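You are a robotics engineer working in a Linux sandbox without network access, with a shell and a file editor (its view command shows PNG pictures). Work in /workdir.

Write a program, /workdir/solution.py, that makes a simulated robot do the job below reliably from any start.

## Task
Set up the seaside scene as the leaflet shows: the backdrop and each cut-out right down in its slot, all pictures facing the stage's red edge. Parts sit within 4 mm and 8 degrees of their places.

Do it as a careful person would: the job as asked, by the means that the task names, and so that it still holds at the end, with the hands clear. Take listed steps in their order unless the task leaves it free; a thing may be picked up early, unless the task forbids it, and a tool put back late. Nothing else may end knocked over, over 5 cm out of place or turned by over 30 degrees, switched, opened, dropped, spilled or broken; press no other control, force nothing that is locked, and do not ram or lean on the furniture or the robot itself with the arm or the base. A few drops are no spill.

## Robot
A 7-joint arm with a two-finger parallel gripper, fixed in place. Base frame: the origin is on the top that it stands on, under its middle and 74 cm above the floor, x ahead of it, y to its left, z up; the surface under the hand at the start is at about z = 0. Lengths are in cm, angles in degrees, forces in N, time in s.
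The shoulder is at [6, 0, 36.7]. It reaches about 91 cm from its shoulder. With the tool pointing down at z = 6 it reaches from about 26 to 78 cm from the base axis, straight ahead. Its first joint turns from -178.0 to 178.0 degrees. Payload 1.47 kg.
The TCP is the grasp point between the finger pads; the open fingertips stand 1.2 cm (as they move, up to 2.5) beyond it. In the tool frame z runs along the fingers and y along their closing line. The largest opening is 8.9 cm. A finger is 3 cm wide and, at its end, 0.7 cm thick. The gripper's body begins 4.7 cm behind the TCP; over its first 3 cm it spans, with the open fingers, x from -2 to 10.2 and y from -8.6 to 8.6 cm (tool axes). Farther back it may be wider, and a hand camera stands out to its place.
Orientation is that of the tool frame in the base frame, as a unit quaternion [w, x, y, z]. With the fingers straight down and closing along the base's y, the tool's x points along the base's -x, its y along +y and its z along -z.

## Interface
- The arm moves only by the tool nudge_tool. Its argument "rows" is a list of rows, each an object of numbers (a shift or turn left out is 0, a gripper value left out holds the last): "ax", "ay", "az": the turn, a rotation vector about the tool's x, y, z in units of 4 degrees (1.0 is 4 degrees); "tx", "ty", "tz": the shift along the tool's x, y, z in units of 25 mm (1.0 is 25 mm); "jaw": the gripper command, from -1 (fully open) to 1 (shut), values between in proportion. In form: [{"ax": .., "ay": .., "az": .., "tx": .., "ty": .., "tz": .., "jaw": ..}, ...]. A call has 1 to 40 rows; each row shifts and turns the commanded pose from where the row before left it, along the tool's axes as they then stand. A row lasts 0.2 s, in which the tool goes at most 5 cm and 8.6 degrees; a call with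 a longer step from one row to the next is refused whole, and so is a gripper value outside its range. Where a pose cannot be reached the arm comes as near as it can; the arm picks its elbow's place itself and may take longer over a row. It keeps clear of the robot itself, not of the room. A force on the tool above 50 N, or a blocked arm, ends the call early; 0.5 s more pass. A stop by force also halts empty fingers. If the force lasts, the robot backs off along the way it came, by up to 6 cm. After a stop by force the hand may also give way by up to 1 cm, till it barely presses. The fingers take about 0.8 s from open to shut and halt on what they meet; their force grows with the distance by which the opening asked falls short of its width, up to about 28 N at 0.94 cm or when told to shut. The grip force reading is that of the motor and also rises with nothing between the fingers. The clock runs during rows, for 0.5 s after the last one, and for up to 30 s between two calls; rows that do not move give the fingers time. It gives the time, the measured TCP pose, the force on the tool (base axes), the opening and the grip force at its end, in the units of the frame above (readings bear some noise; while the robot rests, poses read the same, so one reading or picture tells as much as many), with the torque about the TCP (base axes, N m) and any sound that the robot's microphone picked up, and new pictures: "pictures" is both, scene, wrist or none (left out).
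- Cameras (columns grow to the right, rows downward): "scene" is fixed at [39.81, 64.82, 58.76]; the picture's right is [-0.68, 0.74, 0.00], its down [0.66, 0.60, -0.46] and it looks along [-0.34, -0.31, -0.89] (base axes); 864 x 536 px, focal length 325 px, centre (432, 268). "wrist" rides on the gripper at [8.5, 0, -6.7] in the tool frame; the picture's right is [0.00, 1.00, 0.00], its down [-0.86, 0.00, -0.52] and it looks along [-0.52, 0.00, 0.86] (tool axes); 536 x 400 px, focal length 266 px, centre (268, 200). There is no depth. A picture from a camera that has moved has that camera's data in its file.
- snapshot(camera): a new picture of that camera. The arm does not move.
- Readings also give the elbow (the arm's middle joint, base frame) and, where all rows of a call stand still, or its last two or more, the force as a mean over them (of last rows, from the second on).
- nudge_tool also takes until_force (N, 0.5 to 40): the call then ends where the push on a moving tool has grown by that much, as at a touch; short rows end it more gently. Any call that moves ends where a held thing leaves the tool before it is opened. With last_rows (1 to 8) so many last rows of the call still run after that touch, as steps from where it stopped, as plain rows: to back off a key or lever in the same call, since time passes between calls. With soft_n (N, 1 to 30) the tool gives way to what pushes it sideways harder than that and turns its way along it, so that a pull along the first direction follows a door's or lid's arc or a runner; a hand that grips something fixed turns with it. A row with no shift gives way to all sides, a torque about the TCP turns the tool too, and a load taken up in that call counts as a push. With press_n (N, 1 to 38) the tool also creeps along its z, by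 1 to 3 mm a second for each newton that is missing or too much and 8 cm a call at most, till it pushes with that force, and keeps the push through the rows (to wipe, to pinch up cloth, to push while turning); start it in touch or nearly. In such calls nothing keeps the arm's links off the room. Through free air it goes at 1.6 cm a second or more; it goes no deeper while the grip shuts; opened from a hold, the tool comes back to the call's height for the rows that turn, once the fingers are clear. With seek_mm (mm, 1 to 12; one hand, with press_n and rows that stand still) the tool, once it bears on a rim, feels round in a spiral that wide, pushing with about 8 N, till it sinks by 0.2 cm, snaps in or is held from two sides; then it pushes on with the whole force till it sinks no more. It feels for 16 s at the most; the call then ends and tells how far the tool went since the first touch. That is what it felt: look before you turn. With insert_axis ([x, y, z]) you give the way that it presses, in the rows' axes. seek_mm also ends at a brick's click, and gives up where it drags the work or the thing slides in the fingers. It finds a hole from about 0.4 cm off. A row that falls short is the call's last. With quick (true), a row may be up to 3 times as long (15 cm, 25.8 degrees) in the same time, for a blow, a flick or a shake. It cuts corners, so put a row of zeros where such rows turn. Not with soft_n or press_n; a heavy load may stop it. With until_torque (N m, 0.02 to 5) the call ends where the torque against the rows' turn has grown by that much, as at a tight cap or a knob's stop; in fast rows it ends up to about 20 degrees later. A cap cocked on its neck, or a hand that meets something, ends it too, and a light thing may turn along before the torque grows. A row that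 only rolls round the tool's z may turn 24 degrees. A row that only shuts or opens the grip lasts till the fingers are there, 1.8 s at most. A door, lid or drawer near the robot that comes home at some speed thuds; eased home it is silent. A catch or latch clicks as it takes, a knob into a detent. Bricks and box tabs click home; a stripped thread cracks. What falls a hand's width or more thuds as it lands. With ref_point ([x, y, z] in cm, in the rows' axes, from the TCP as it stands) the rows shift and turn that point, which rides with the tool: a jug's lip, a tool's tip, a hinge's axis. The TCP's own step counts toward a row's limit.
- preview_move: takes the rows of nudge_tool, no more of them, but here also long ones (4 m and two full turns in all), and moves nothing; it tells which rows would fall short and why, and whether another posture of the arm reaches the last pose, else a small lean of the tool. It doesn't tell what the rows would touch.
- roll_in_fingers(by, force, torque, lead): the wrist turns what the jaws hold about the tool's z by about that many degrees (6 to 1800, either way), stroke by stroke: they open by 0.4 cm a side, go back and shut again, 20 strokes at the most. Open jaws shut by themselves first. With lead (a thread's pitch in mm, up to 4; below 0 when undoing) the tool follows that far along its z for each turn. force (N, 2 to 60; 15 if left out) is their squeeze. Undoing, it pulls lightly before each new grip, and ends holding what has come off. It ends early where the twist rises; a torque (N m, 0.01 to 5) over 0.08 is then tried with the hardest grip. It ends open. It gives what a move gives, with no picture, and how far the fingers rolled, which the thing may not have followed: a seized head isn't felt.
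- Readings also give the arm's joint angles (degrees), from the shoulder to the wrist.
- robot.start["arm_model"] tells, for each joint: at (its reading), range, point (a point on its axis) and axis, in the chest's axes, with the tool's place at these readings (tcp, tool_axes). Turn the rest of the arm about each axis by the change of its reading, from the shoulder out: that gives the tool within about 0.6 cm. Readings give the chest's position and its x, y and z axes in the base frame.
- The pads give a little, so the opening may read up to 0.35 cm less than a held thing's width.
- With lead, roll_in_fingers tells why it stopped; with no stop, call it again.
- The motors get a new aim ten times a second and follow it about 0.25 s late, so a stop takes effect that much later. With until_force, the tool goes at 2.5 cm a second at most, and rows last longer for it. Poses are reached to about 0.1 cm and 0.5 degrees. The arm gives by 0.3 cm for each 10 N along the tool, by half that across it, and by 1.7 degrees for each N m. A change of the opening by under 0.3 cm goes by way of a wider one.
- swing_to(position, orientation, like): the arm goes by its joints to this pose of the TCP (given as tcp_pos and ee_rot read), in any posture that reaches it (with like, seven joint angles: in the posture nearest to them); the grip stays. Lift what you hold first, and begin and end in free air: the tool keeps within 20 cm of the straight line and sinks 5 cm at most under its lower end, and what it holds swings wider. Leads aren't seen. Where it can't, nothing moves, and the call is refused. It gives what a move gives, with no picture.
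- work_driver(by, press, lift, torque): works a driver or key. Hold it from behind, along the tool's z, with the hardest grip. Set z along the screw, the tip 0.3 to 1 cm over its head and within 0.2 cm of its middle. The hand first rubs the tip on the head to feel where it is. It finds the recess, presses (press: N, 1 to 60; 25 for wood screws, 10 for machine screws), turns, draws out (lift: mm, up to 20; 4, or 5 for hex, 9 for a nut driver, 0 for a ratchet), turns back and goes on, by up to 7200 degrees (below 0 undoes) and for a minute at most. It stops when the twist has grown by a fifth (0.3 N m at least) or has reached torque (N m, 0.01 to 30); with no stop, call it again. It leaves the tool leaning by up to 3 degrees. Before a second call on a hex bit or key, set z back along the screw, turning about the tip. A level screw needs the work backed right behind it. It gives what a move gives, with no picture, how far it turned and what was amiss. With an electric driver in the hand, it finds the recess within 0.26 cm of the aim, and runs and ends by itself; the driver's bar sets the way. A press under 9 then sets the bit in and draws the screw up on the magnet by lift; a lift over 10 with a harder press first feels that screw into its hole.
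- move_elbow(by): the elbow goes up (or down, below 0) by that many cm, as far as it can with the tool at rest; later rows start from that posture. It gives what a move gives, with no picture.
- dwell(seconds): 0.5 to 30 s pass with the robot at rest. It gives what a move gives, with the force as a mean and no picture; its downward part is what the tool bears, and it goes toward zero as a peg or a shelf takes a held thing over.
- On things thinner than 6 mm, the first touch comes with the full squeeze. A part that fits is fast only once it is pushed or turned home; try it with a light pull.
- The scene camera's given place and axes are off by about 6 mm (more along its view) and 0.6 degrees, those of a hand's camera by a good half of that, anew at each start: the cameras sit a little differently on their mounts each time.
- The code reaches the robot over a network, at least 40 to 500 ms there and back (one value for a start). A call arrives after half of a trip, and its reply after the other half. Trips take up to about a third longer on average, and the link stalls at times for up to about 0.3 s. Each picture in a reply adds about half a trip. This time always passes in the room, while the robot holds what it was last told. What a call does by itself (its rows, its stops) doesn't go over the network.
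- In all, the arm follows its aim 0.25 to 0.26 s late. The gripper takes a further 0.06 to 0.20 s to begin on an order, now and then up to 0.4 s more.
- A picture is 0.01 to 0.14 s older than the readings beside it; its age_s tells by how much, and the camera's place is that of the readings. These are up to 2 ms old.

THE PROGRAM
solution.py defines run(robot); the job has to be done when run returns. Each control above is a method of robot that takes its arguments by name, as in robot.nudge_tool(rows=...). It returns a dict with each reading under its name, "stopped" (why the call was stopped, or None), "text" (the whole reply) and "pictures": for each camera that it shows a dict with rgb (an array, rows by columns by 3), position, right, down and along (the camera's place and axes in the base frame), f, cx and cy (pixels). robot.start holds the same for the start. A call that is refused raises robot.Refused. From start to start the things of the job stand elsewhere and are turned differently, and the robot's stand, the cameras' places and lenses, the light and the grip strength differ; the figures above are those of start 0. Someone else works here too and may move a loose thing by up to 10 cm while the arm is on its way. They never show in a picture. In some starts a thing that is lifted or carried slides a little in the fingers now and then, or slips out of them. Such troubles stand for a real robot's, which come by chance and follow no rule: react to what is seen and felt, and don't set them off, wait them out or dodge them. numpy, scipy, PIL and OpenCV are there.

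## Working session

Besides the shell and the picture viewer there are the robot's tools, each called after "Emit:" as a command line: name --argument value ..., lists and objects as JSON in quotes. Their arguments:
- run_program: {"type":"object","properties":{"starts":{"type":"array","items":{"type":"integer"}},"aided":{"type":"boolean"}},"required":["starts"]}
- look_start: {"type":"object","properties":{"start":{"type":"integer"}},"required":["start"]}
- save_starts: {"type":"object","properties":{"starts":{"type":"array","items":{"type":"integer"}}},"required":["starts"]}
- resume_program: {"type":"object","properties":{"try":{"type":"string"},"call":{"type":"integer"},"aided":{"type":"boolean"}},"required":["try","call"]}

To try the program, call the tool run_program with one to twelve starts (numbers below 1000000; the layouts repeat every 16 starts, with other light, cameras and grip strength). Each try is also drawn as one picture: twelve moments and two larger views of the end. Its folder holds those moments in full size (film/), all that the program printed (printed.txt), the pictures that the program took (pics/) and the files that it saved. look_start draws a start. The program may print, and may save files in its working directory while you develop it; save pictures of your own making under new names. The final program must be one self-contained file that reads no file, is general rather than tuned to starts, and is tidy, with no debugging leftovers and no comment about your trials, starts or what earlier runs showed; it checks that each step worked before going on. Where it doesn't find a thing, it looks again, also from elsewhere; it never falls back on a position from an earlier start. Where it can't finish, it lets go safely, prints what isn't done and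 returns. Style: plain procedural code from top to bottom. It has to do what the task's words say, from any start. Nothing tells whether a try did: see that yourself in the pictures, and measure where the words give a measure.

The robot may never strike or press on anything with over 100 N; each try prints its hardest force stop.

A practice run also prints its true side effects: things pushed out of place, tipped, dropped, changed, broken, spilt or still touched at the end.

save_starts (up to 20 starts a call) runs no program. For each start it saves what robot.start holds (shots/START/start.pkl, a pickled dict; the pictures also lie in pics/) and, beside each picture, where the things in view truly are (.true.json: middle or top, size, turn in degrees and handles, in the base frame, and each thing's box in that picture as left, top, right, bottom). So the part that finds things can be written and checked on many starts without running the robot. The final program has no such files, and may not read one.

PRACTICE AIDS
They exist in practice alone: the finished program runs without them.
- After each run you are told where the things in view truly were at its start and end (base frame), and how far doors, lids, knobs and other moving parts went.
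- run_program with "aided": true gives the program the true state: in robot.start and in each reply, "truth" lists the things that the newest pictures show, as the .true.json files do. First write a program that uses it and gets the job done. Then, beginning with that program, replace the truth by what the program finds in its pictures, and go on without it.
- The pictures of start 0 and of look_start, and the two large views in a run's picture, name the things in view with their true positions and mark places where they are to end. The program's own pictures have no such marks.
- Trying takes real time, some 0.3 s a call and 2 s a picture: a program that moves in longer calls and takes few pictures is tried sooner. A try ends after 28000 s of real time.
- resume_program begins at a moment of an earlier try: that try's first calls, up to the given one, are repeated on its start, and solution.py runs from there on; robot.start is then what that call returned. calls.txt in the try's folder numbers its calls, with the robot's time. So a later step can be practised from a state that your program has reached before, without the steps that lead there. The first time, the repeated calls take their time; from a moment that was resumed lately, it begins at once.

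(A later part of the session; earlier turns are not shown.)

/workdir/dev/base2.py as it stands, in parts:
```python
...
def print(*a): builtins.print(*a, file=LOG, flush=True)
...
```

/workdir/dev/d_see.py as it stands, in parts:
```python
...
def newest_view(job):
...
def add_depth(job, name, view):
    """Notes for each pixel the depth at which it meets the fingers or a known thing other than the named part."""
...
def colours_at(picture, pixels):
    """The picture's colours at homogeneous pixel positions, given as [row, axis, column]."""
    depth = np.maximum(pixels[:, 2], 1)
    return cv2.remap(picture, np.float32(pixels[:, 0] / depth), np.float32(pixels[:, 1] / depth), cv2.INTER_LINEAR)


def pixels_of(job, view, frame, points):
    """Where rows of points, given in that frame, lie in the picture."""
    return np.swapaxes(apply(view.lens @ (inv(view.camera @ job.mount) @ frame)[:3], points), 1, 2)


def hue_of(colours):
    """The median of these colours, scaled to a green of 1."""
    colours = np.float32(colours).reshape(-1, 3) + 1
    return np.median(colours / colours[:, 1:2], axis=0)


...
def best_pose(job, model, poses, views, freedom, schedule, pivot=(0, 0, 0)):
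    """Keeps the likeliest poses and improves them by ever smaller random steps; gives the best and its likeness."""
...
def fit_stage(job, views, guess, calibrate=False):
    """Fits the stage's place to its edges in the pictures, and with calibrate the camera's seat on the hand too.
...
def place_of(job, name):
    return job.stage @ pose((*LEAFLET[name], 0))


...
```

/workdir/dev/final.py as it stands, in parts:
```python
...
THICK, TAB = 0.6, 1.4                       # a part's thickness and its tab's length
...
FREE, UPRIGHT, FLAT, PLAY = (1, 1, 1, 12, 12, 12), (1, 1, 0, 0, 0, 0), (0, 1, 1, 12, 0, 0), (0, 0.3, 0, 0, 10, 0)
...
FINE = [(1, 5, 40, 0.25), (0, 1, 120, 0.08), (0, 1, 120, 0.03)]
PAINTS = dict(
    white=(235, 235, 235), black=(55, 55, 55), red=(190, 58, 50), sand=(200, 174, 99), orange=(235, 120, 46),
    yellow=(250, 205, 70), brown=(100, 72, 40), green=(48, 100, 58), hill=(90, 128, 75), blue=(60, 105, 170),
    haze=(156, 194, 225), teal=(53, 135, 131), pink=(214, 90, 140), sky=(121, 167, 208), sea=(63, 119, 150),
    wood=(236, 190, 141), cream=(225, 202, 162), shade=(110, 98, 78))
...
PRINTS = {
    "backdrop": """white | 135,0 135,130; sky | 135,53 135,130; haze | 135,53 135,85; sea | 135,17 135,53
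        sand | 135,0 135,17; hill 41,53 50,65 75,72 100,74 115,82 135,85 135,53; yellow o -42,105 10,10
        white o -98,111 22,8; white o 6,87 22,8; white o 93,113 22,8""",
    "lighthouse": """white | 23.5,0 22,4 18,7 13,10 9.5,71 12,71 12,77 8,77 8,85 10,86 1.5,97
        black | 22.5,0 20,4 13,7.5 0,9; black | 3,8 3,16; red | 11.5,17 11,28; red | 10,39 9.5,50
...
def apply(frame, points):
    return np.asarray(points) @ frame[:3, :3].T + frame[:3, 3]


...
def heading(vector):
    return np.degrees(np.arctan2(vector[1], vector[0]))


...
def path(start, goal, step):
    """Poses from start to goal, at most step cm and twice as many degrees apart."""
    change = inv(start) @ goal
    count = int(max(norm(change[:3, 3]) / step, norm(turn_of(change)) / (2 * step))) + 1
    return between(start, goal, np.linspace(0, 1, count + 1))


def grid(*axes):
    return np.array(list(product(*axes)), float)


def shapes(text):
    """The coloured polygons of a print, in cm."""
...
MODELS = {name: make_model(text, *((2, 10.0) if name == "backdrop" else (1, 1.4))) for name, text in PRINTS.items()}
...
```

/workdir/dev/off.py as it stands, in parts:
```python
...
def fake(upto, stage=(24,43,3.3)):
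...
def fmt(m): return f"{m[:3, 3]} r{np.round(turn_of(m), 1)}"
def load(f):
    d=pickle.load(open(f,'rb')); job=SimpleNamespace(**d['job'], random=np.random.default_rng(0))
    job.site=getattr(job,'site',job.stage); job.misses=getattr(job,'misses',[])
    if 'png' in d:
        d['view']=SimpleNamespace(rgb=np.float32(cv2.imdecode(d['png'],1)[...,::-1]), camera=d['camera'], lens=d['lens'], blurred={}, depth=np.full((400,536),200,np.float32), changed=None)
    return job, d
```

Emit:
run_program --starts '[54,55,56,57,58,59]'

```text
start 54: the program ran to its end; ended at 583 s after 440 calls; force stops 0; side effects: none; picture: runs/033_start54/film.png
truly, at the start (base frame, cm): seaside backdrop middle [39.0, 61.0, 8.5], turned -90.0 degrees; lighthouse cut-out middle [29.5, 14.0, 6.8], turned -90.0 degrees; balloon cut-out middle [27.5, 64.5, 6.7], turned -90.0 degrees; pine tree cut-out middle [27.5, 72.0, 6.4], turned -90.0 degrees; sailing boat cut-out middle [29.5, 21.6, 5.5], turned -90.0 degrees; beach hut cut-out middle [19.5, 21.5, 5.0], turned -90.0 degrees; camper van cut-out middle [18.5, 64.5, 4.1], turned -90.0 degrees; sandcastle cut-out middle [19.5, 14.0, 4.2], turned -90.0 degrees; parasol cut-out middle [18.5, 72.0, 4.7], turned -90.0 degrees; slotted stage middle [24.0, 43.0, 2.2], turned -90.0 degrees
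truly, at the end (base frame, cm): seaside backdrop middle [32.0, 43.0, 9.1], turned -90.0 degrees; lighthouse cut-out middle [27.0, 53.6, 7.4], turned -90.0 degrees; balloon cut-out middle [27.0, 39.6, 7.3], turned -90.0 degrees; pine tree cut-out middle [27.0, 32.5, 7.0], turned -90.0 degrees; sailing boat cut-out middle [22.0, 46.7, 6.1], turned -90.0 degrees; beach hut cut-out middle [22.0, 32.6, 5.6], turned -90.0 degrees; camper van cut-out middle [17.0, 53.6, 4.7], turned -90.0 degrees; sandcastle cut-out middle [17.0, 46.6, 4.8], turned -90.0 degrees; parasol cut-out middle [17.0, 39.6, 5.3], turned -90.0 degrees; slotted stage middle [24.0, 43.1, 2.2], turned -90.0 degrees; cut-out board middle [27.5, 43.0, 2.1], turned -90.0 degrees
The scene is set up.

start 55: the program ran to its end; ended at 1926 s after 1041 calls; force stops 0; side effects: none; picture: runs/033_start55/film.png
truly, at the start (base frame, cm): seaside backdrop middle [44.0, 56.0, 8.5], turned -90.0 degrees; lighthouse cut-out middle [34.5, 9.0, 6.8], turned -90.0 degrees; balloon cut-out middle [32.5, 59.5, 6.7], turned -90.0 degrees; pine tree cut-out middle [32.5, 67.0, 6.4], turned -90.0 degrees; sailing boat cut-out middle [34.5, 16.6, 5.5], turned -90.0 degrees; beach hut cut-out middle [24.5, 16.5, 5.0], turned -90.0 degrees; camper van cut-out middle [23.5, 59.5, 4.1], turned -90.0 degrees; sandcastle cut-out middle [24.5, 9.0, 4.2], turned -90.0 degrees; parasol cut-out middle [23.5, 67.0, 4.7], turned -90.0 degrees; slotted stage middle [29.0, 38.0, 2.2], turned -90.0 degrees; cut-out board middle [32.5, 38.0, 2.1], turned -90.0 degrees; seaside scene leaflet middle [59.9, 2.2, 13.3], turned -90.0 degrees
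truly, at the end (base frame, cm): seaside backdrop middle [37.0, 38.0, 9.1], turned -90.0 degrees; lighthouse cut-out middle [32.0, 48.5, 7.4], turned -90.0 degrees; balloon cut-out middle [32.0, 34.5, 7.3], turned -90.0 degrees; pine tree cut-out middle [32.0, 27.5, 7.0], turned -90.0 degrees; sailing boat cut-out middle [27.1, 41.6, 6.1], turned -90.0 degrees; beach hut cut-out middle [27.0, 27.5, 5.6], turned -90.0 degrees; camper van cut-out middle [22.0, 48.5, 4.7], turned -90.0 degrees; sandcastle cut-out middle [22.0, 41.4, 4.8], turned -90.0 degrees; parasol cut-out middle [22.0, 34.4, 5.3], turned -90.0 degrees; slotted stage middle [29.0, 38.0, 2.2], turned -90.0 degrees; cut-out board middle [32.5, 38.0, 2.1], turned -90.0 degrees
Not done; not in their slots: sailing boat

start 56: the program ran to its end; ended at 1116 s after 678 calls; force stops 0; side effects: none; picture: runs/033_start56/film.png
truly, at the start (base frame, cm): seaside backdrop middle [39.0, 61.0, 8.5], turned -90.0 degrees; lighthouse cut-out middle [29.5, 14.0, 6.8], turned -90.0 degrees; balloon cut-out middle [27.5, 64.5, 6.7], turned -90.0 degrees; pine tree cut-out middle [27.5, 72.0, 6.4], turned -90.0 degrees; sailing boat cut-out middle [29.5, 21.6, 5.5], turned -90.0 degrees; beach hut cut-out middle [19.5, 21.5, 5.0], turned -90.0 degrees; camper van cut-out middle [18.5, 64.5, 4.1], turned -90.0 degrees; sandcastle cut-out middle [19.5, 14.0, 4.2], turned -90.0 degrees; parasol cut-out middle [18.5, 72.0, 4.7], turned -90.0 degrees; seaside scene leaflet middle [54.0, 8.5, 13.3], turned -90.0 degrees; red t-shirt middle [24.4, -13.9, 3.4]; slotted stage middle [24.0, 43.0, 2.2], turned -90.0 degrees; cut-out board middle [27.5, 43.0, 2.1], turned -90.0 degrees
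truly, at the end (base frame, cm): seaside backdrop middle [32.0, 43.0, 9.1], turned -90.0 degrees; lighthouse cut-out middle [27.0, 53.5, 7.4], turned -90.0 degrees; balloon cut-out middle [27.0, 39.5, 7.3], turned -90.0 degrees; pine tree cut-out middle [27.0, 32.5, 7.0], turned -90.0 degrees; sailing boat cut-out middle [22.0, 46.6, 6.1], turned -90.0 degrees; beach hut cut-out middle [22.0, 32.5, 5.6], turned -90.0 degrees; camper van cut-out middle [17.0, 53.5, 4.7], turned -90.0 degrees; sandcastle cut-out middle [17.0, 46.6, 4.8], turned -90.0 degrees; parasol cut-out middle [17.0, 39.6, 5.3], turned -90.0 degrees; slotted stage middle [24.0, 43.0, 2.2], turned -90.0 degrees; cut-out board middle [27.5, 43.0, 2.1], turned -90.0 degrees
Not done; not in their slots: sailing boat

start 57: the program ran to its end; ended at 594 s after 433 calls; force stops 0; side effects: none; picture: runs/033_start57/film.png
truly, at the start (base frame, cm): seaside backdrop middle [39.0, 61.0, 8.5], turned -90.0 degrees; lighthouse cut-out middle [29.5, 14.0, 6.8], turned -90.0 degrees; balloon cut-out middle [27.5, 64.5, 6.7], turned -90.0 degrees; pine tree cut-out middle [27.5, 72.0, 6.4], turned -90.0 degrees; sailing boat cut-out middle [29.5, 21.6, 5.5], turned -90.0 degrees; beach hut cut-out middle [19.5, 21.5, 5.0], turned -90.0 degrees; camper van cut-out middle [18.5, 64.5, 4.1], turned -90.0 degrees; sandcastle cut-out middle [19.5, 14.0, 4.2], turned -90.0 degrees; parasol cut-out middle [18.5, 72.0, 4.7], turned -90.0 degrees; slotted stage middle [24.0, 43.0, 2.2], turned -90.0 degrees; cut-out board middle [27.5, 43.0, 2.1], turned -90.0 degrees
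truly, at the end (base frame, cm): seaside backdrop middle [32.0, 43.1, 9.1], turned -90.0 degrees; lighthouse cut-out middle [27.0, 53.5, 7.4], turned -90.0 degrees; balloon cut-out middle [27.3, 39.5, 7.3], turned -90.0 degrees; pine tree cut-out middle [27.0, 32.5, 7.0], turned -90.0 degrees; sailing boat cut-out middle [22.0, 46.5, 6.1], turned -90.0 degrees; beach hut cut-out middle [22.0, 32.5, 5.6], turned -90.0 degrees; camper van cut-out middle [17.0, 53.5, 4.7], turned -90.0 degrees; sandcastle cut-out middle [17.0, 46.5, 4.8], turned -90.0 degrees; parasol cut-out middle [17.0, 39.5, 5.3], turned -90.0 degrees; slotted stage middle [24.0, 43.0, 2.2], turned -90.0 degrees; cut-out board middle [27.5, 43.0, 2.1], turned -90.0 degrees
The scene is set up.

start 58: the program ran to its end; ended at 590 s after 427 calls; force stops 0; side effects: none; picture: runs/033_start58/film.png
truly, at the start (base frame, cm): seaside backdrop middle [39.0, 61.0, 8.5], turned -90.0 degrees; lighthouse cut-out middle [29.5, 14.0, 6.8], turned -90.0 degrees; balloon cut-out middle [27.5, 64.5, 6.7], turned -90.0 degrees; pine tree cut-out middle [27.5, 72.0, 6.4], turned -90.0 degrees; sailing boat cut-out middle [29.5, 21.6, 5.5], turned -90.0 degrees; beach hut cut-out middle [19.5, 21.5, 5.0], turned -90.0 degrees; camper van cut-out middle [18.5, 64.5, 4.1], turned -90.0 degrees; sandcastle cut-out middle [19.5, 14.0, 4.2], turned -90.0 degrees; parasol cut-out middle [18.5, 72.0, 4.7], turned -90.0 degrees; slotted stage middle [24.0, 43.0, 2.2], turned -90.0 degrees; cut-out board middle [27.5, 43.0, 2.1], turned -90.0 degrees; seaside scene leaflet middle [54.0, 8.5, 13.3], turned -90.0 degrees
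truly, at the end (base frame, cm): seaside backdrop middle [32.0, 42.9, 9.1], turned -90.0 degrees; lighthouse cut-out middle [27.0, 53.5, 7.4], turned -90.0 degrees; balloon cut-out middle [27.0, 39.5, 7.3], turned -90.0 degrees; pine tree cut-out middle [27.0, 32.5, 7.0], turned -91.0 degrees; sailing boat cut-out middle [22.0, 46.6, 6.1], turned -90.0 degrees; beach hut cut-out middle [22.0, 32.5, 5.6], turned -90.0 degrees; camper van cut-out middle [17.0, 53.5, 4.7], turned -90.0 degrees; sandcastle cut-out middle [17.0, 46.5, 4.8], turned -90.0 degrees; parasol cut-out middle [17.0, 39.5, 5.3], turned -90.0 degrees; slotted stage middle [24.0, 43.0, 2.2], turned -90.0 degrees; cut-out board middle [27.5, 43.0, 2.1], turned -90.0 degrees
The scene is set up.

start 59: the program ran to its end; ended at 667 s after 507 calls; force stops 0; side effects: none; picture: runs/033_start59/film.png
truly, at the start (base frame, cm): seaside backdrop middle [39.0, 61.0, 8.5], turned -90.0 degrees; lighthouse cut-out middle [29.5, 14.0, 6.8], turned -90.0 degrees; balloon cut-out middle [27.5, 64.5, 6.7], turned -90.0 degrees; pine tree cut-out middle [27.5, 72.0, 6.4], turned -90.0 degrees; sailing boat cut-out middle [29.5, 21.6, 5.5], turned -90.0 degrees; beach hut cut-out middle [19.5, 21.5, 5.0], turned -90.0 degrees; camper van cut-out middle [18.5, 64.5, 4.1], turned -90.0 degrees; sandcastle cut-out middle [19.5, 14.0, 4.2], turned -90.0 degrees; parasol cut-out middle [18.5, 72.0, 4.7], turned -90.0 degrees
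truly, at the end (base frame, cm): seaside backdrop middle [31.9, 42.9, 9.1], turned -90.0 degrees; lighthouse cut-out middle [27.0, 53.5, 7.4], turned -90.0 degrees; balloon cut-out middle [26.9, 39.4, 7.3], turned -90.0 degrees; pine tree cut-out middle [26.8, 32.4, 7.0], turned -91.0 degrees; sailing boat cut-out middle [21.9, 46.5, 6.1], turned -90.0 degrees; beach hut cut-out middle [21.9, 32.5, 5.6], turned -90.0 degrees; camper van cut-out middle [17.0, 53.5, 4.7], turned -91.0 degrees; sandcastle cut-out middle [16.9, 46.5, 4.8], turned -91.0 degrees; parasol cut-out middle [16.9, 39.5, 5.3], turned -90.0 degrees; slotted stage middle [23.9, 42.9, 2.2], turned -90.0 degrees; cut-out board middle [27.5, 43.0, 2.1], turned -90.0 degrees
The scene is set up.
```

```bash
cd /workdir; grep -n -E 'dwell|swing_to' runs/032_start50/calls.txt | cut -d: -f2 | tr '\n' ';'; echo; ls runs/032_start50/pics | grep png | tr '\n' ' '; echo; grep -v -E '(nudge_tool|preview_move|dwell|swing_to)$' runs/032_start5*/calls.txt | head -20
```

```text
52 71.1 s swing_to;72 97.5 s dwell;91 126.0 s swing_to;118 158.1 s dwell;137 184.0 s swing_to;158 212.3 s dwell;180 238.5 s swing_to;202 268.2 s dwell;223 293.6 s swing_to;242 318.8 s dwell;262 344.6 s swing_to;276 362.7 s dwell;292 382.0 s swing_to;313 410.6 s dwell;340 436.7 s swing_to;371 469.9 s dwell;390 495.9 s swing_to;416 527.7 s dwell;435 552.9 s swing_to;459 586.2 s dwell;472 604.2 s swing_to;
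000_scene.png 000_wrist.png 005_wrist.png 009_wrist.png 013_wrist.png 017_wrist.png 020_wrist.png 024_wrist.png 027_wrist.png 031_wrist.png 035_wrist.png 041_wrist.png 045_wrist.png 049_wrist.png 052_wrist.png 056_wrist.png 060_wrist.png 065_wrist.png 081_wrist.png 096_wrist.png 100_wrist.png 104_wrist.png 107_wrist.png 112_wrist.png 135_wrist.png 150_wrist.png 153_wrist.png 157_wrist.png 160_wrist.png 165_wrist.png 180_wrist.png 195_wrist.png 198_wrist.png 205_wrist.png 208_wrist.png 212_wrist.png 229_wrist.png 243_wrist.png 246_wrist.png 251_wrist.png 255_wrist.png 259_wrist.png 273_wrist.png 286_wrist.png 289_wrist.png 293_wrist.png 296_wrist.png 301_wrist.png 325_wrist.png 328_wrist.png 333_wrist.png 349_wrist.png 361_wrist.png 364_wrist.png 376_wrist.png 379_wrist.png 383_wrist.png 409_wrist.png 422_wrist.png 425_wrist.png 428_wrist.png 431_wrist.png 435_wrist.png 453_wrist.png 469_wrist.png 472_wrist.png 475_wrist.png 478_wrist.png 482_wrist.png 496_wrist.png 514_wrist.png 517_wrist.png 521_wrist.png 524_wrist.png 527_wrist.png 530_wrist.png 534_wrist.png 537_wrist.png 540_wrist.png 
```

View /workdir/runs/033_start55/film.png

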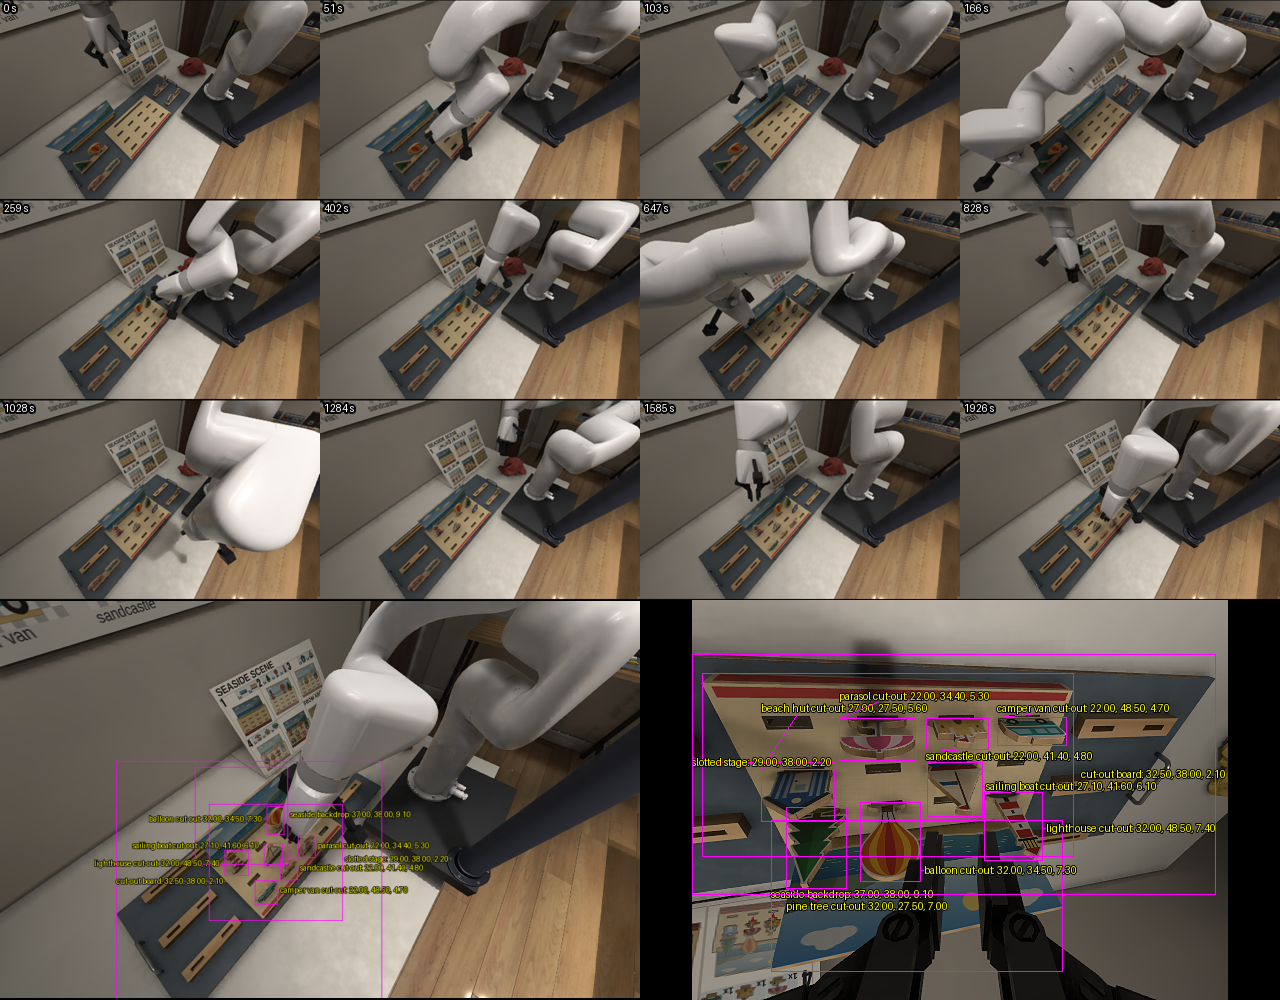

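```bash
cd /workdir; for s in 54 55 56 57 58 59; do echo $s; grep -E 'dwell|swing_to' runs/033_start$s/calls.txt | awk '{printf "%s:%s ", $1, substr($4,1,2)}'; echo; done; cat dev/off.py; cat dev/z_dev.py; cat dev/mont.py; ls runs/033_start56/pics | grep png | sed 's/_wrist.png//' | tr '\n' ' '; cat runs/033_start56/pics/005_wrist.json
```

```text
54
38:sw 58:dw 77:sw 103:dw 122:sw 141:dw 163:sw 184:dw 205:sw 225:dw 245:sw 268:dw 295:sw 325:dw 344:sw 368:dw 387:sw 408:dw 421:sw 
55
51:sw 73:dw 92:sw 120:dw 141:sw 160:dw 183:sw 204:dw 228:sw 247:dw 268:sw 289:dw 308:sw 676:sw 696:dw 715:sw 736:dw 755:sw 775:dw 788:sw 1016:sw 
56
63:sw 88:dw 107:sw 138:dw 157:sw 176:dw 198:sw 221:dw 242:sw 262:dw 282:sw 306:dw 333:sw 363:dw 382:sw 409:dw 428:sw 449:dw 462:sw 665:sw 
57
35:sw 55:dw 74:sw 103:dw 122:sw 144:dw 166:sw 187:dw 208:sw 230:dw 250:sw 271:dw 298:sw 332:dw 351:sw 375:dw 394:sw 413:dw 426:sw 
58
35:sw 55:dw 74:sw 101:dw 120:sw 139:dw 161:sw 182:dw 203:sw 222:dw 242:sw 264:dw 291:sw 323:dw 342:sw 366:dw 385:sw 407:dw 420:sw 
59
54:sw 74:dw 93:sw 116:dw 135:sw 161:dw 180:sw 202:dw 224:sw 248:dw 269:sw 288:dw 308:sw 330:dw 357:sw 388:dw 407:sw 434:dw 453:sw 475:dw 488:sw 
import sys, pickle, glob, time
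sys.path.insert(0,'/workdir/dev')
import final as F
from final import *
np.set_printoptions(precision=2, suppress=True, linewidth=200)
RACKS={'backdrop':(15,18),'lighthouse':(5.5,-29),'sailing boat':(5.5,-21.5),'sandcastle':(-4.5,-29),'beach hut':(-4.5,-21.5),'balloon':(3.5,21.5),'pine tree':(3.5,29),'camper van':(-5.5,21.5),'parasol':(-5.5,29)}
def fake(upto, stage=(24,43,3.3)):
    job=SimpleNamespace(random=np.random.default_rng(0), mount=np.eye(4), tint=np.ones(3,np.float32), calibrated=True, stage=pose(stage), site=pose(stage), where={}, racks={}, seated=set(), misses=[])
    job.aim=job.tool=pose((stage[0]-3,stage[1],24))@pointing_down(-60)
    done=True
    for n in LEAFLET:
        job.racks[n]=job.stage@pose((*RACKS[n],RACK))
        if n==upto: done=False
        job.where[n]=place_of(job,n) if done else job.racks[n]
        if done: job.seated.add(n)
    return job
def fmt(m): return f"{m[:3, 3]} r{np.round(turn_of(m), 1)}"
def load(f):
    d=pickle.load(open(f,'rb')); job=SimpleNamespace(**d['job'], random=np.random.default_rng(0))
    job.site=getattr(job,'site',job.stage); job.misses=getattr(job,'misses',[])
    if 'png' in d:
        d['view']=SimpleNamespace(rgb=np.float32(cv2.imdecode(d['png'],1)[...,::-1]), camera=d['camera'], lens=d['lens'], blurred={}, depth=np.full((400,536),200,np.float32), changed=None)
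    return job, d


# ======== development tracing (not part of the final program)
import builtins, time, traceback
LOG = open('log.txt', 'w')
np.set_printoptions(precision=2, suppress=True, linewidth=200)
TRUTH = {}
def log(*a): builtins.print(*a, file=LOG, flush=True)
def fmt(m): return f"{m[:3, 3]} r{np.round(turn_of(m), 1)}"
def tru(name):
    t = next((t for n, t in TRUTH.items() if name in n), None)
    return '' if t is None else f"| true {t['centre']} yaw {t['yaw']} tilt {t['tilt']} foot {t['foot_top_z'][0]}"
def mid(name, m): return apply(m, (0, 0, (MODELS[name].height - TAB) / 2))
def wrap(fname, show):
    f = globals()[fname]
    def g(*a, **k):
        t = time.time(); r = f(*a, **k)
        s = show(r, *a, **k)
        if s is not None: log(f"[{CALLS[0]} t{a[0].reply['clock']:.0f} {time.time() - t:.0f}s] {fname} {s}")
        return r
    globals()[fname] = g
CALLS = [0]; LIMIT = [2500]
class Counting:
    def __init__(self, robot): self._r = robot; self.start = robot.start; self.Refused = robot.Refused
    def __getattr__(self, n):
        f = getattr(self._r, n)
        def g(**k):
            r = f(**k); CALLS[0] += 1
            for t in r.get('truth', []): TRUTH[t['name']] = t
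            if n == 'preview_move' and not r['text'].startswith('every'): log('      preview', r['text'][:130])
            if r.get('clock', 0) > LIMIT[0]: raise TimeoutError
            return r
        return g
wrap('move', lambda r, job, goal, *a, **k: None if r else f"STOP {job.tool[:3, 3]} want {goal[:3, 3]} F {job.reply['contact_force']} gap {job.gap} {(job.reply['stopped'] or '')[:70]}")
wrap('look', lambda r, job, target, b, e, d, *a: f"{target} b{b:.0f} e{e} d{d} {'tcp ' + str(job.tool[:3, 3]) if r else 'NONE'}")
wrap('fit_stage', lambda r, job, views, guess, calibrate=False: f"{r} {fmt(job.stage)} {fmt(job.mount) if calibrate else ''} {tru('stage')[:30]}")
wrap('best_pose', lambda r, job, model, poses, views, *a: None if model is not STAGE and np.size(poses) > 1000 and np.size(poses) < 1e6 and r[1] < 0.17 else f"{next((n for n in MODELS if MODELS[n] is model), 'stage')} {fmt(r[0])} {r[1]:.3f}")
wrap('locate', lambda r, job, name, *a: f"{name} {r} {mid(name, job.where[name])} {fmt(inv(job.stage) @ job.where[name])} {tru(name)}")
wrap('search', lambda r, job, name, around, before: f"{name} {r} around {around} {tru(name)}")
wrap('plan', lambda r, job, name, where, options, goals: f"{name} {len(options)} opts {len(goals)} goals " + ('NONE' if r is None else f"grip {inv(r.held)[:3, 3]} kind {np.array(r.kind)} w {r.width:.1f} tilt {tilt(r.take):.0f} depth {r.depth} goal {fmt(inv(job.stage) @ r.goal)} carry {[np.round(w[:3, 3], 1).tolist() for w in r.carrying]}"))
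wrap('take', lambda r, job, way: f"{r} gap {job.gap} {tru(NOW[0])}")
wrap('lower', lambda r, job, way, part, *a: f"{fmt(r)} gap {job.gap} F {job.reply['contact_force']}")
wrap('feel_tab', lambda r, job, model, way, slot: f"FELT tab {apply(job.tool @ way.held, (0, 0, -TAB))} mid {mid(NOW[0], job.tool @ way.held)} r{turn_of(job.tool @ way.held)} {tru(NOW[0])}")
wrap('push_in', lambda r, job, way, slot: f"depth {r:.2f} of {way.depth} gap {job.gap}")
wrap('move', lambda r, job, goal, *a, **k: f"F {job.reply['contact_force']} T {job.reply['wrist_torque']} gap {job.gap} z {job.tool[2, 3]:.2f}" if VERBOSE else None)
VERBOSE = []
wrap('wiggle', lambda r, job: f"F {job.reply['contact_force']}")
wrap('insert', lambda r, job, name, way, upright: f"{name} {r}")
wrap('shove', lambda r, job, name, goal: f"{name} {r} {fmt(inv(job.stage) @ goal)}")
wrap('bring', lambda r, job, name: f"{name} {r}")
wrap('swing', lambda r, job, goal: f"{r} {job.reply['joint angles']}" if not r else None)
wrap('let_go', lambda r, job, width: f"{width:.1f}")
wrap('check_scene', lambda r, job: f"{len(job.seated)}")
wrap('backdrop_lean', lambda r, job: f"{r} {tru('backdrop')}")
wrap('rise', lambda r, job, h: None if r else 'False')
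wrap('survey', lambda r, job: f"{r is not None}")
wrap('is_seated', lambda r, job, name: f"{name} {r} {tru(name)}")
NOW = ['']
import pickle, os
_newest_view = newest_view
def state(job): return {k: v for k, v in vars(job).items() if k not in ('robot', 'reply', 'random')}
def newest_view(job):
    v = _newest_view(job); v.id = CALLS[0]
    pickle.dump(dict(png=cv2.imencode('.png', job.reply['pictures']['wrist']['rgb'][..., ::-1])[1], camera=v.camera, lens=v.lens, truth=dict(TRUTH), seen=[t['name'] for t in job.reply.get('truth', [])], job=state(job), now=NOW[0]), open(f'view_{v.id:04d}.pkl', 'wb'))
    return v
MOVES = open('moves.txt', 'w')
_move = move
def move(job, goal, *a, **k):
    before = job.aim; r = _move(job, goal, *a, **k)
    builtins.print(CALLS[0], job.reply['clock'], int(r), *before.ravel(), *goal.ravel(), *job.tool.ravel(), file=MOVES, flush=True)
    return r
_bring = bring
def bring(job, name):
    pickle.dump(dict(job=state(job), name=name), open(f'plan_{CALLS[0]:04d}.pkl', 'wb'))
    return _bring(job, name)
_set_up = set_up
def set_up(job, name):
    NOW[0] = name; log('=====', name); r = _set_up(job, name); log('RESULT', name, r); return r
_run = run
def run(robot):
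    try: _run(Counting(robot))
    except TimeoutError: log('TIME LIMIT')
    except Exception: log(traceback.format_exc()); raise
import sys
from PIL import Image
# usage: mont.py out cols scale rot files...
out, cols, sc, rot = sys.argv[1], int(sys.argv[2]), float(sys.argv[3]), int(sys.argv[4])
ims=[Image.open(f).convert('RGB').rotate(rot, expand=True) for f in sys.argv[5:]]
ims=[i.resize((int(i.width*sc),int(i.height*sc)),Image.BICUBIC) for i in ims]
w=max(i.width for i in ims); h=max(i.height for i in ims)
W=Image.new('RGB',(w*cols,h*((len(ims)+cols-1)//cols)))
for k,i in enumerate(ims): W.paste(i,(w*(k%cols),h*(k//cols)))
W.save(out)
000_scene.png 000 005 012 020 024 028 032 035 039 042 046 050 056 059 063 067 071 075 080 097 117 120 124 127 132 155 174 177 180 184 188 203 216 219 225 228 233 249 264 267 273 276 280 294 308 311 316 319 323 339 355 358 369 372 377 402 414 417 421 424 428 446 463 466 469 472 476 490 504 508 512 515 518 521 524 528 531 534 537 541 544 547 550 553 557 560 563 568 571 575 578 581 584 588 592 595 598 601 604 608 611 614 617 620 627 631 634 645 656 659 663 668 672 675 678 681 684 688 691 702 712 715 718 721 725 729 732 735 738 {"position": [38.47, 15.17, 45.09], "right": [0.1368, 0.9897, 0.0404], "down": [0.9364, -0.1426, 0.3208], "along": [0.3233, -0.0061, -0.9463], "f": 265.5, "cx": 268.0, "cy": 200.0, "age_s": 0.021}
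```

```bash
cd /workdir; cat > dev/replay.py <<'E'
from off import *
import json, os
from PIL import Image
def view_of(f):
    p=json.load(open(f[:-4]+'.json')); p['rgb']=np.array(Image.open(f).convert('RGB'))
    v=newest_view(SimpleNamespace(reply={'pictures':{'wrist':p}})); v.id=int(os.path.basename(f).split('_')[0]); return v
def pics(run):
    return sorted(glob.glob(f'/workdir/runs/{run}/pics/*_wrist.png'), key=lambda f:int(os.path.basename(f).split('_')[0]))
def job_of(run, upto='camper van'):
    k=int(run.split('start')[1])%16
    fs=pics(run); v0=view_of(fs[0])
    st={3:(24,28,3.3),5:(29,38,3.3),7:(29,38,3.3)}.get(k,(24,43,3.3))
    job=fake(upto, st)
    job.camera=np.eye(4); job.camera[:3]=np.transpose([(0,1,0),(-0.857,0,-0.515),(-0.515,0,0.857),(8.5,0,-6.7)])
    vs=[view_of(f) for f in fs[1:12]]
    def aimed(v):
        d=job.stage[:3,3]-v.camera[:3,3]; return abs(norm(d)-27)<2.5
    vs=[v for v in vs if aimed(v)][:5]
    bare = grid((-4.5, 0.5, 5.5), range(-12, 13, 2), [0])[None]
    job.tint = hue_of([colours_at(v.rgb, pixels_of(job, v, job.stage, bare)) for v in vs]) / hue_of(PAINTS["cream"])
    ok=fit_stage(job, vs, job.stage, calibrate=True); job.site=job.stage
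    return job, fs, ok
E
cat > /tmp/r1.py <<'E'
from replay import *
for run in ['033_start55','033_start56','033_start57','032_start50']:
    job,fs,ok=job_of(run); print(run, ok, fmt(job.stage), job.tint)
    name='sailing boat'; m=MODELS[name]; c=apply(place_of(job,name), m.middle)
    for f in fs:
        v=view_of(f); d=c-v.camera[:3,3]
        q=inv(v.camera)@np.append(c,1)
        if abs(norm(d)-24)<1.5 and abs(q[0])<1.2 and abs(q[1]+24*np.sin(.25))<1.2:
            add_depth(job,name,v)
            print('  ',v.id, np.round([heading(d), np.degrees(np.arcsin(-d[2]/norm(d)))]), round(best_pose(job,m,place_of(job,name),[v],FREE,FINE+FINE[1:],m.middle)[1],3))
E
cp /tmp/r1.py dev/_r1.py; dev/py dev/_r1.py
```

```text
033_start55 True [29.04 37.99  3.38] r[0.  0.  0.1] [1.   1.   0.95]
   338 [ 0. 40.] 0.195
   341 [30. 58.] 0.138
   344 [-1. 40.] 0.199
   348 [29. 58.] 0.143
   375 [ 0. 40.] 0.206
   378 [32. 58.] 0.15
   432 [ 2. 40.] 0.216
   435 [32. 58.] 0.14
   448 [-1. 40.] 0.218
   451 [28. 58.] 0.135
   545 [ 2. 40.] 0.201
   548 [33. 58.] 0.146
   564 [ 1. 40.] 0.216
   567 [31. 58.] 0.142
   888 [-1. 40.] 0.153
   891 [31. 58.] 0.117
   904 [ 1. 40.] 0.151
   907 [32. 58.] 0.115
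   1049 [ 3. 41.] 0.16
   1052 [32. 58.] 0.123
033_start56 True [23.98 43.07  3.35] r[0.  0.  0.2] [0.97 1.   0.98]
   355 [ 0. 40.] 0.197
   358 [30. 57.] 0.16
   528 [ 0. 41.] 0.167
   531 [30. 58.] 0.124
   541 [-1. 40.] 0.171
   544 [29. 58.] 0.128
   575 [ 2. 40.] 0.175
   578 [31. 58.] 0.119
   592 [-2. 40.] 0.168
   595 [28. 58.] 0.131
   688 [ 3. 40.] 0.176
   691 [33. 58.] 0.119
033_start57 True [24.08 42.97  3.34] r[0.  0.  0.3] [0.99 1.   0.93]
   317 [ 1. 40.] 0.304
   320 [30. 58.] 0.242
032_start50 True [24.01 42.99  3.34] r[0. 0. 0.] [1.02 1.   0.97]
   361 [-0. 40.] 0.255
   364 [30. 58.] 0.191
   530 [ 0. 40.] 0.205
   534 [31. 58.] 0.165
```

```bash
cd /workdir; cat > dev/_r2.py <<'E'
from replay import *
def rect(job,v,where,model,S=60):
    ys=np.arange(3.4,-3.4,-1/S); zs=np.arange(8,-0.6,-1/S)
    P=np.stack(np.broadcast_arrays(-THICK/2, ys[None], zs[:,None]),-1)
    return colours_at(v.rgb, pixels_of(job,v,where,P))/job.tint
def drawn(name,S=60):
    im=np.full((int(8.6*S),int(6.8*S),3),128,np.float32)
    for paint,p in shapes(PRINTS[name]):
        cv2.fillPoly(im,[np.int32(np.round((p*[1,-1]+[3.4,8])*S))],PAINTS[paint])
    return im
if __name__=='__main__':
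  out=[drawn('sailing boat')]
  for run,ids in [('033_start55',(338,341,888)),('033_start56',(355,528)),('033_start57',(317,320))]:
    job,fs,ok=job_of(run); name='sailing boat'; m=MODELS[name]
    for f in fs:
        if int(os.path.basename(f).split('_')[0]) in ids:
            v=view_of(f); add_depth(job,name,v)
            p,s=best_pose(job,m,place_of(job,name),[v],FREE,FINE+FINE[1:],m.middle)
            im=rect(job,v,p,m); out.append(im*1.3)
  h=min(o.shape[0] for o in out); w=min(o.shape[1] for o in out)
  out=[o[:h,:w] for o in out]
  cv2.imwrite('/tmp/b.png',np.clip(np.vstack([np.hstack(out[:4]),np.hstack(out[4:8])]),0,255).astype(np.uint8)[...,::-1])
E
dev/py dev/_r2.py
```

```text
(no output)
```

View /tmp/b.png

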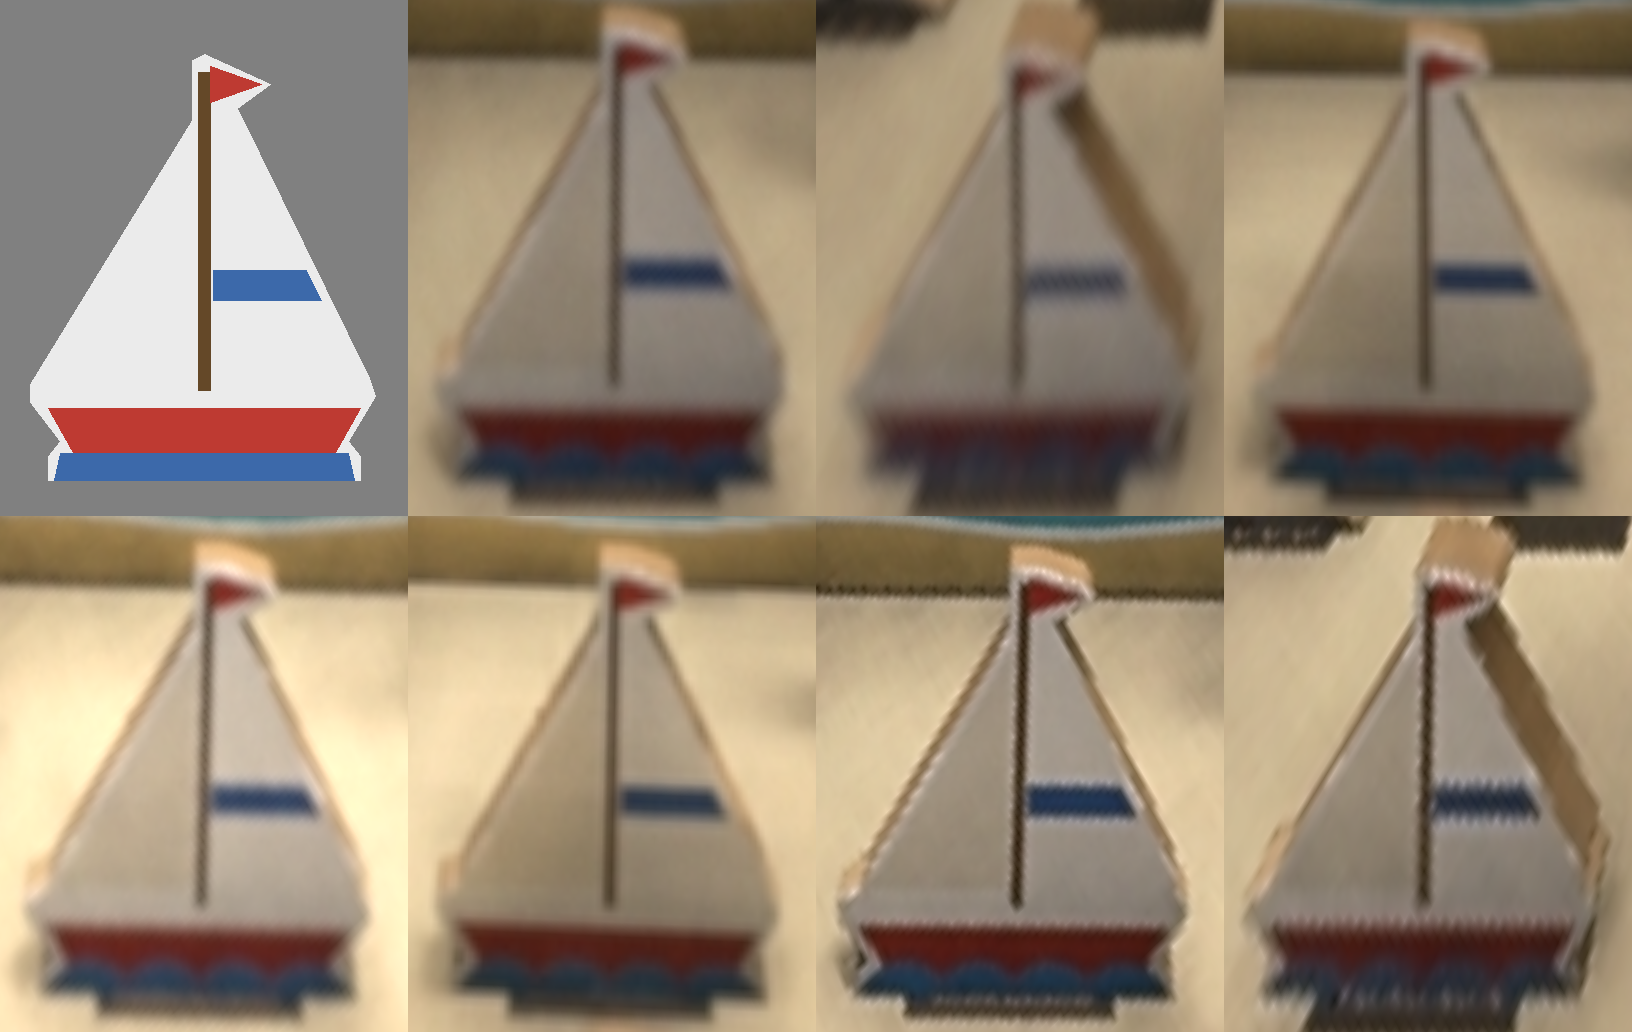

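```bash
cd /workdir; ls runs | tr '\n' ' '; echo; cat dev/ev_locate.py; cat dev/cases.py; cat dev/ev_search.py
```

```text
002_start1 003_start0 004_start3 005_start3 006_start0 007_start0 008_start1 008_start2 008_start4 008_start5 008_start6 008_start7 008_start8 008_start9 009_start3 010_start10 010_start11 010_start12 010_start13 010_start14 010_start15 010_start16 010_start17 010_start18 010_start20 010_start21 010_start22 011_start0 012_start0 012_start13 013_start1 013_start10 013_start11 013_start12 013_start2 013_start3 013_start4 013_start5 013_start6 013_start7 013_start8 013_start9 014_start12 014_start8 014_start9 015_start0 015_start3 016_start1 016_start2 016_start3 016_start5 017_start1 017_start12 017_start19 017_start7 018_start12 018_start3 019_start0 019_start5 020_start5 021_start2 022_start35 022_start37 023_start2 023_start3 023_start4 023_start5 024_start4 024_start5 024_start6 024_start7 024_start8 024_start9 025_start10 025_start11 025_start3 025_start5 025_start7 026_start10 026_start11 026_start5 027_start3 027_start4 027_start7 028_start3 029_start3 030_start19 030_start2 030_start5 030_start9 031_start13 031_start19 031_start2 031_start5 032_start48 032_start49 032_start50 032_start51 032_start52 032_start53 033_start54 033_start55 033_start56 033_start57 033_start58 033_start59 
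from ev_search import *
nominal=[]
for run in sys.argv[1:]:
    ids=sorted(int(f[-8:-4]) for f in glob.glob(f'/workdir/runs/{run}/view_*.pkl')); last=lambda n: max(i for i in ids if i<=n)
    looks=[]; seen={}
    for l in open(f'/workdir/runs/{run}/log.txt'):
        m=re.match(r'\[(\d+) t\d+ (\d+)s\] (\w+) (.*)',l)
        if not m: continue
        n,kind,rest=int(m[1]),m[3],m[4]
        if kind=='look' and 'tcp' in l: looks.append(last(n))
        if kind=='locate' and ' True ' in rest:
            name=rest.split(' True')[0]; seen[name]=seen.get(name,0)+1
            if seen[name]>5: continue
            job,d=view(run,looks[-1]); T=truth(d,name); model=MODELS[name]; vs=[view(run,i)[1]['view'] for i in looks[-2:]]
            for v in vs: add_depth(job,name,v)
            t=time.time(); f,s=measure(job,name,job.where[name],vs); err=apply(f,(0,0,(model.height-TAB)/2))-T['centre']
            tl=np.degrees(np.arccos(f[2,2]))
            if T['tilt']==0 and T['foot_top_z'][0]==1.3: nominal.append([*abs(err),s,tl])
            else: print(f"{run} {n} {name[:8]} s {s:.2f} err {err} tilt {tl:.0f}/{T['tilt']} {'back' if f[2,0]>0.2 else ''} {time.time()-t:.1f}s",flush=True)
if nominal: print(len(nominal),'nominal mean',np.mean(nominal,0),'max',np.max(nominal,0),'min',np.min(nominal,0))
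from off import *
import re
def cases(run):
    """(name, before view, after view, job at search, search views, truth, drop point)"""
    L=open(f'/workdir/runs/{run}/log.txt').read().split('\n'); out=[]
    ids=sorted(int(f[-8:-4]) for f in glob.glob(f'/workdir/runs/{run}/view_*.pkl'))
    last=lambda n: max(i for i in ids if i<=n)
    for i,l in enumerate(L):
        if l.startswith('====='): name=l[6:]; surveys=[]; drop=None
        if l.startswith('DROP'): drop=np.array(re.search(r'\[(.*)\]',l).group(1).split(),float)
        m=re.match(r'\[(\d+) .*?\] (\w+) ',l)
        if not m: continue
        n=int(m.group(1))
        if m.group(2)=='look' and ' e88 d44 tcp' in l: surveys.append(last(n))
        if m.group(2)=='search' and len(surveys)>1: out.append(SimpleNamespace(run=run,name=name,before=surveys[0],after=surveys[-1],views=[i for i in ids if surveys[-1]<i<=n],drop=drop,end=n))
    return out
def view(run,n): return load(f'/workdir/runs/{run}/view_{n:04d}.pkl')
from off import *
import re
def truth(d,name): return next(t for n,t in d['truth'].items() if name in n)
def cases(run):
    ids=sorted(int(f[-8:-4]) for f in glob.glob(f'/workdir/runs/{run}/view_*.pkl')); last=lambda n: max(i for i in ids if i<=n)
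    looks=[]; name=None; out=[]
    for l in open(f'/workdir/runs/{run}/log.txt'):
        if l.startswith('====='): name=l[6:].strip(); surveys=[]
        m=re.match(r'\[(\d+) t\d+ (\d+)s\] (\w+) (.*)',l)
        if not m or not name: continue
        n,dt,kind,rest=int(m[1]),int(m[2]),m[3],m[4]
        if kind=='look' and ' e88 d44 tcp' in l or kind=='survey' and not (surveys and n-surveys[-1]<2): surveys.append(last(n)); looks=[]
        elif kind=='look' and 'tcp' in l: looks.append((last(n),np.array(re.match(r'\[(.*?)\]',rest)[1].split(),float)))
        elif kind=='best_pose':
            if dt>=4 and looks and len(surveys)>1: out.append(SimpleNamespace(name=name,before=surveys[0],after=surveys[-1],views=[i for i,_ in looks][-3:],target=looks[-1][1]))
            looks=[]
    return out
def view(run,n): return load(f'/workdir/runs/{run}/view_{n:04d}.pkl')
if __name__=='__main__':
  for run in sys.argv[2:]:
    count={}
    for c in cases(run):
        count[c.name]=count.get(c.name,0)+1
        if count[c.name]>int(sys.argv[1]): continue
        job,d=view(run,c.views[-1]); T=truth(d,c.name); model=MODELS[c.name]
        job.where.pop(c.name,None)
        before,after=view(run,c.before)[1]['view'],view(run,c.after)[1]['view']
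        mark_changes(job,c.name,before,after)
        vs=[view(run,n)[1]['view'] for n in c.views]
        for v in vs+[after]: add_depth(job,c.name,v)
        t=time.time(); job.random=np.random.default_rng(1)
        schedule = [(2, 2000, 10, 0.5), (1, 300, 20, 0.3), (1, 30, 60, 0.15), (0, 6, 150, 0.08), (0, 1, 200, 0.04)]
        f,s=best_pose(job,model,any_poses(job,model,c.target,6*model.grain),vs+[after],FREE,schedule,model.middle)
        s2=measure(job,c.name,f,vs)[1]
        m=apply(f,(0,0,(model.height-TAB)/2))
        print(f"{run} {c.views[0]} {c.name[:8]} off {norm((c.target-T['centre'])[:2]):.0f} | {s:.3f} {s2:.3f} err {norm(m-T['centre']):.1f} tilt {np.degrees(np.arccos(f[2,2])):.0f}/{T['tilt']} {'back' if f[2,0]>0.2 else ''} {time.time()-t:.0f}s",flush=True)
```

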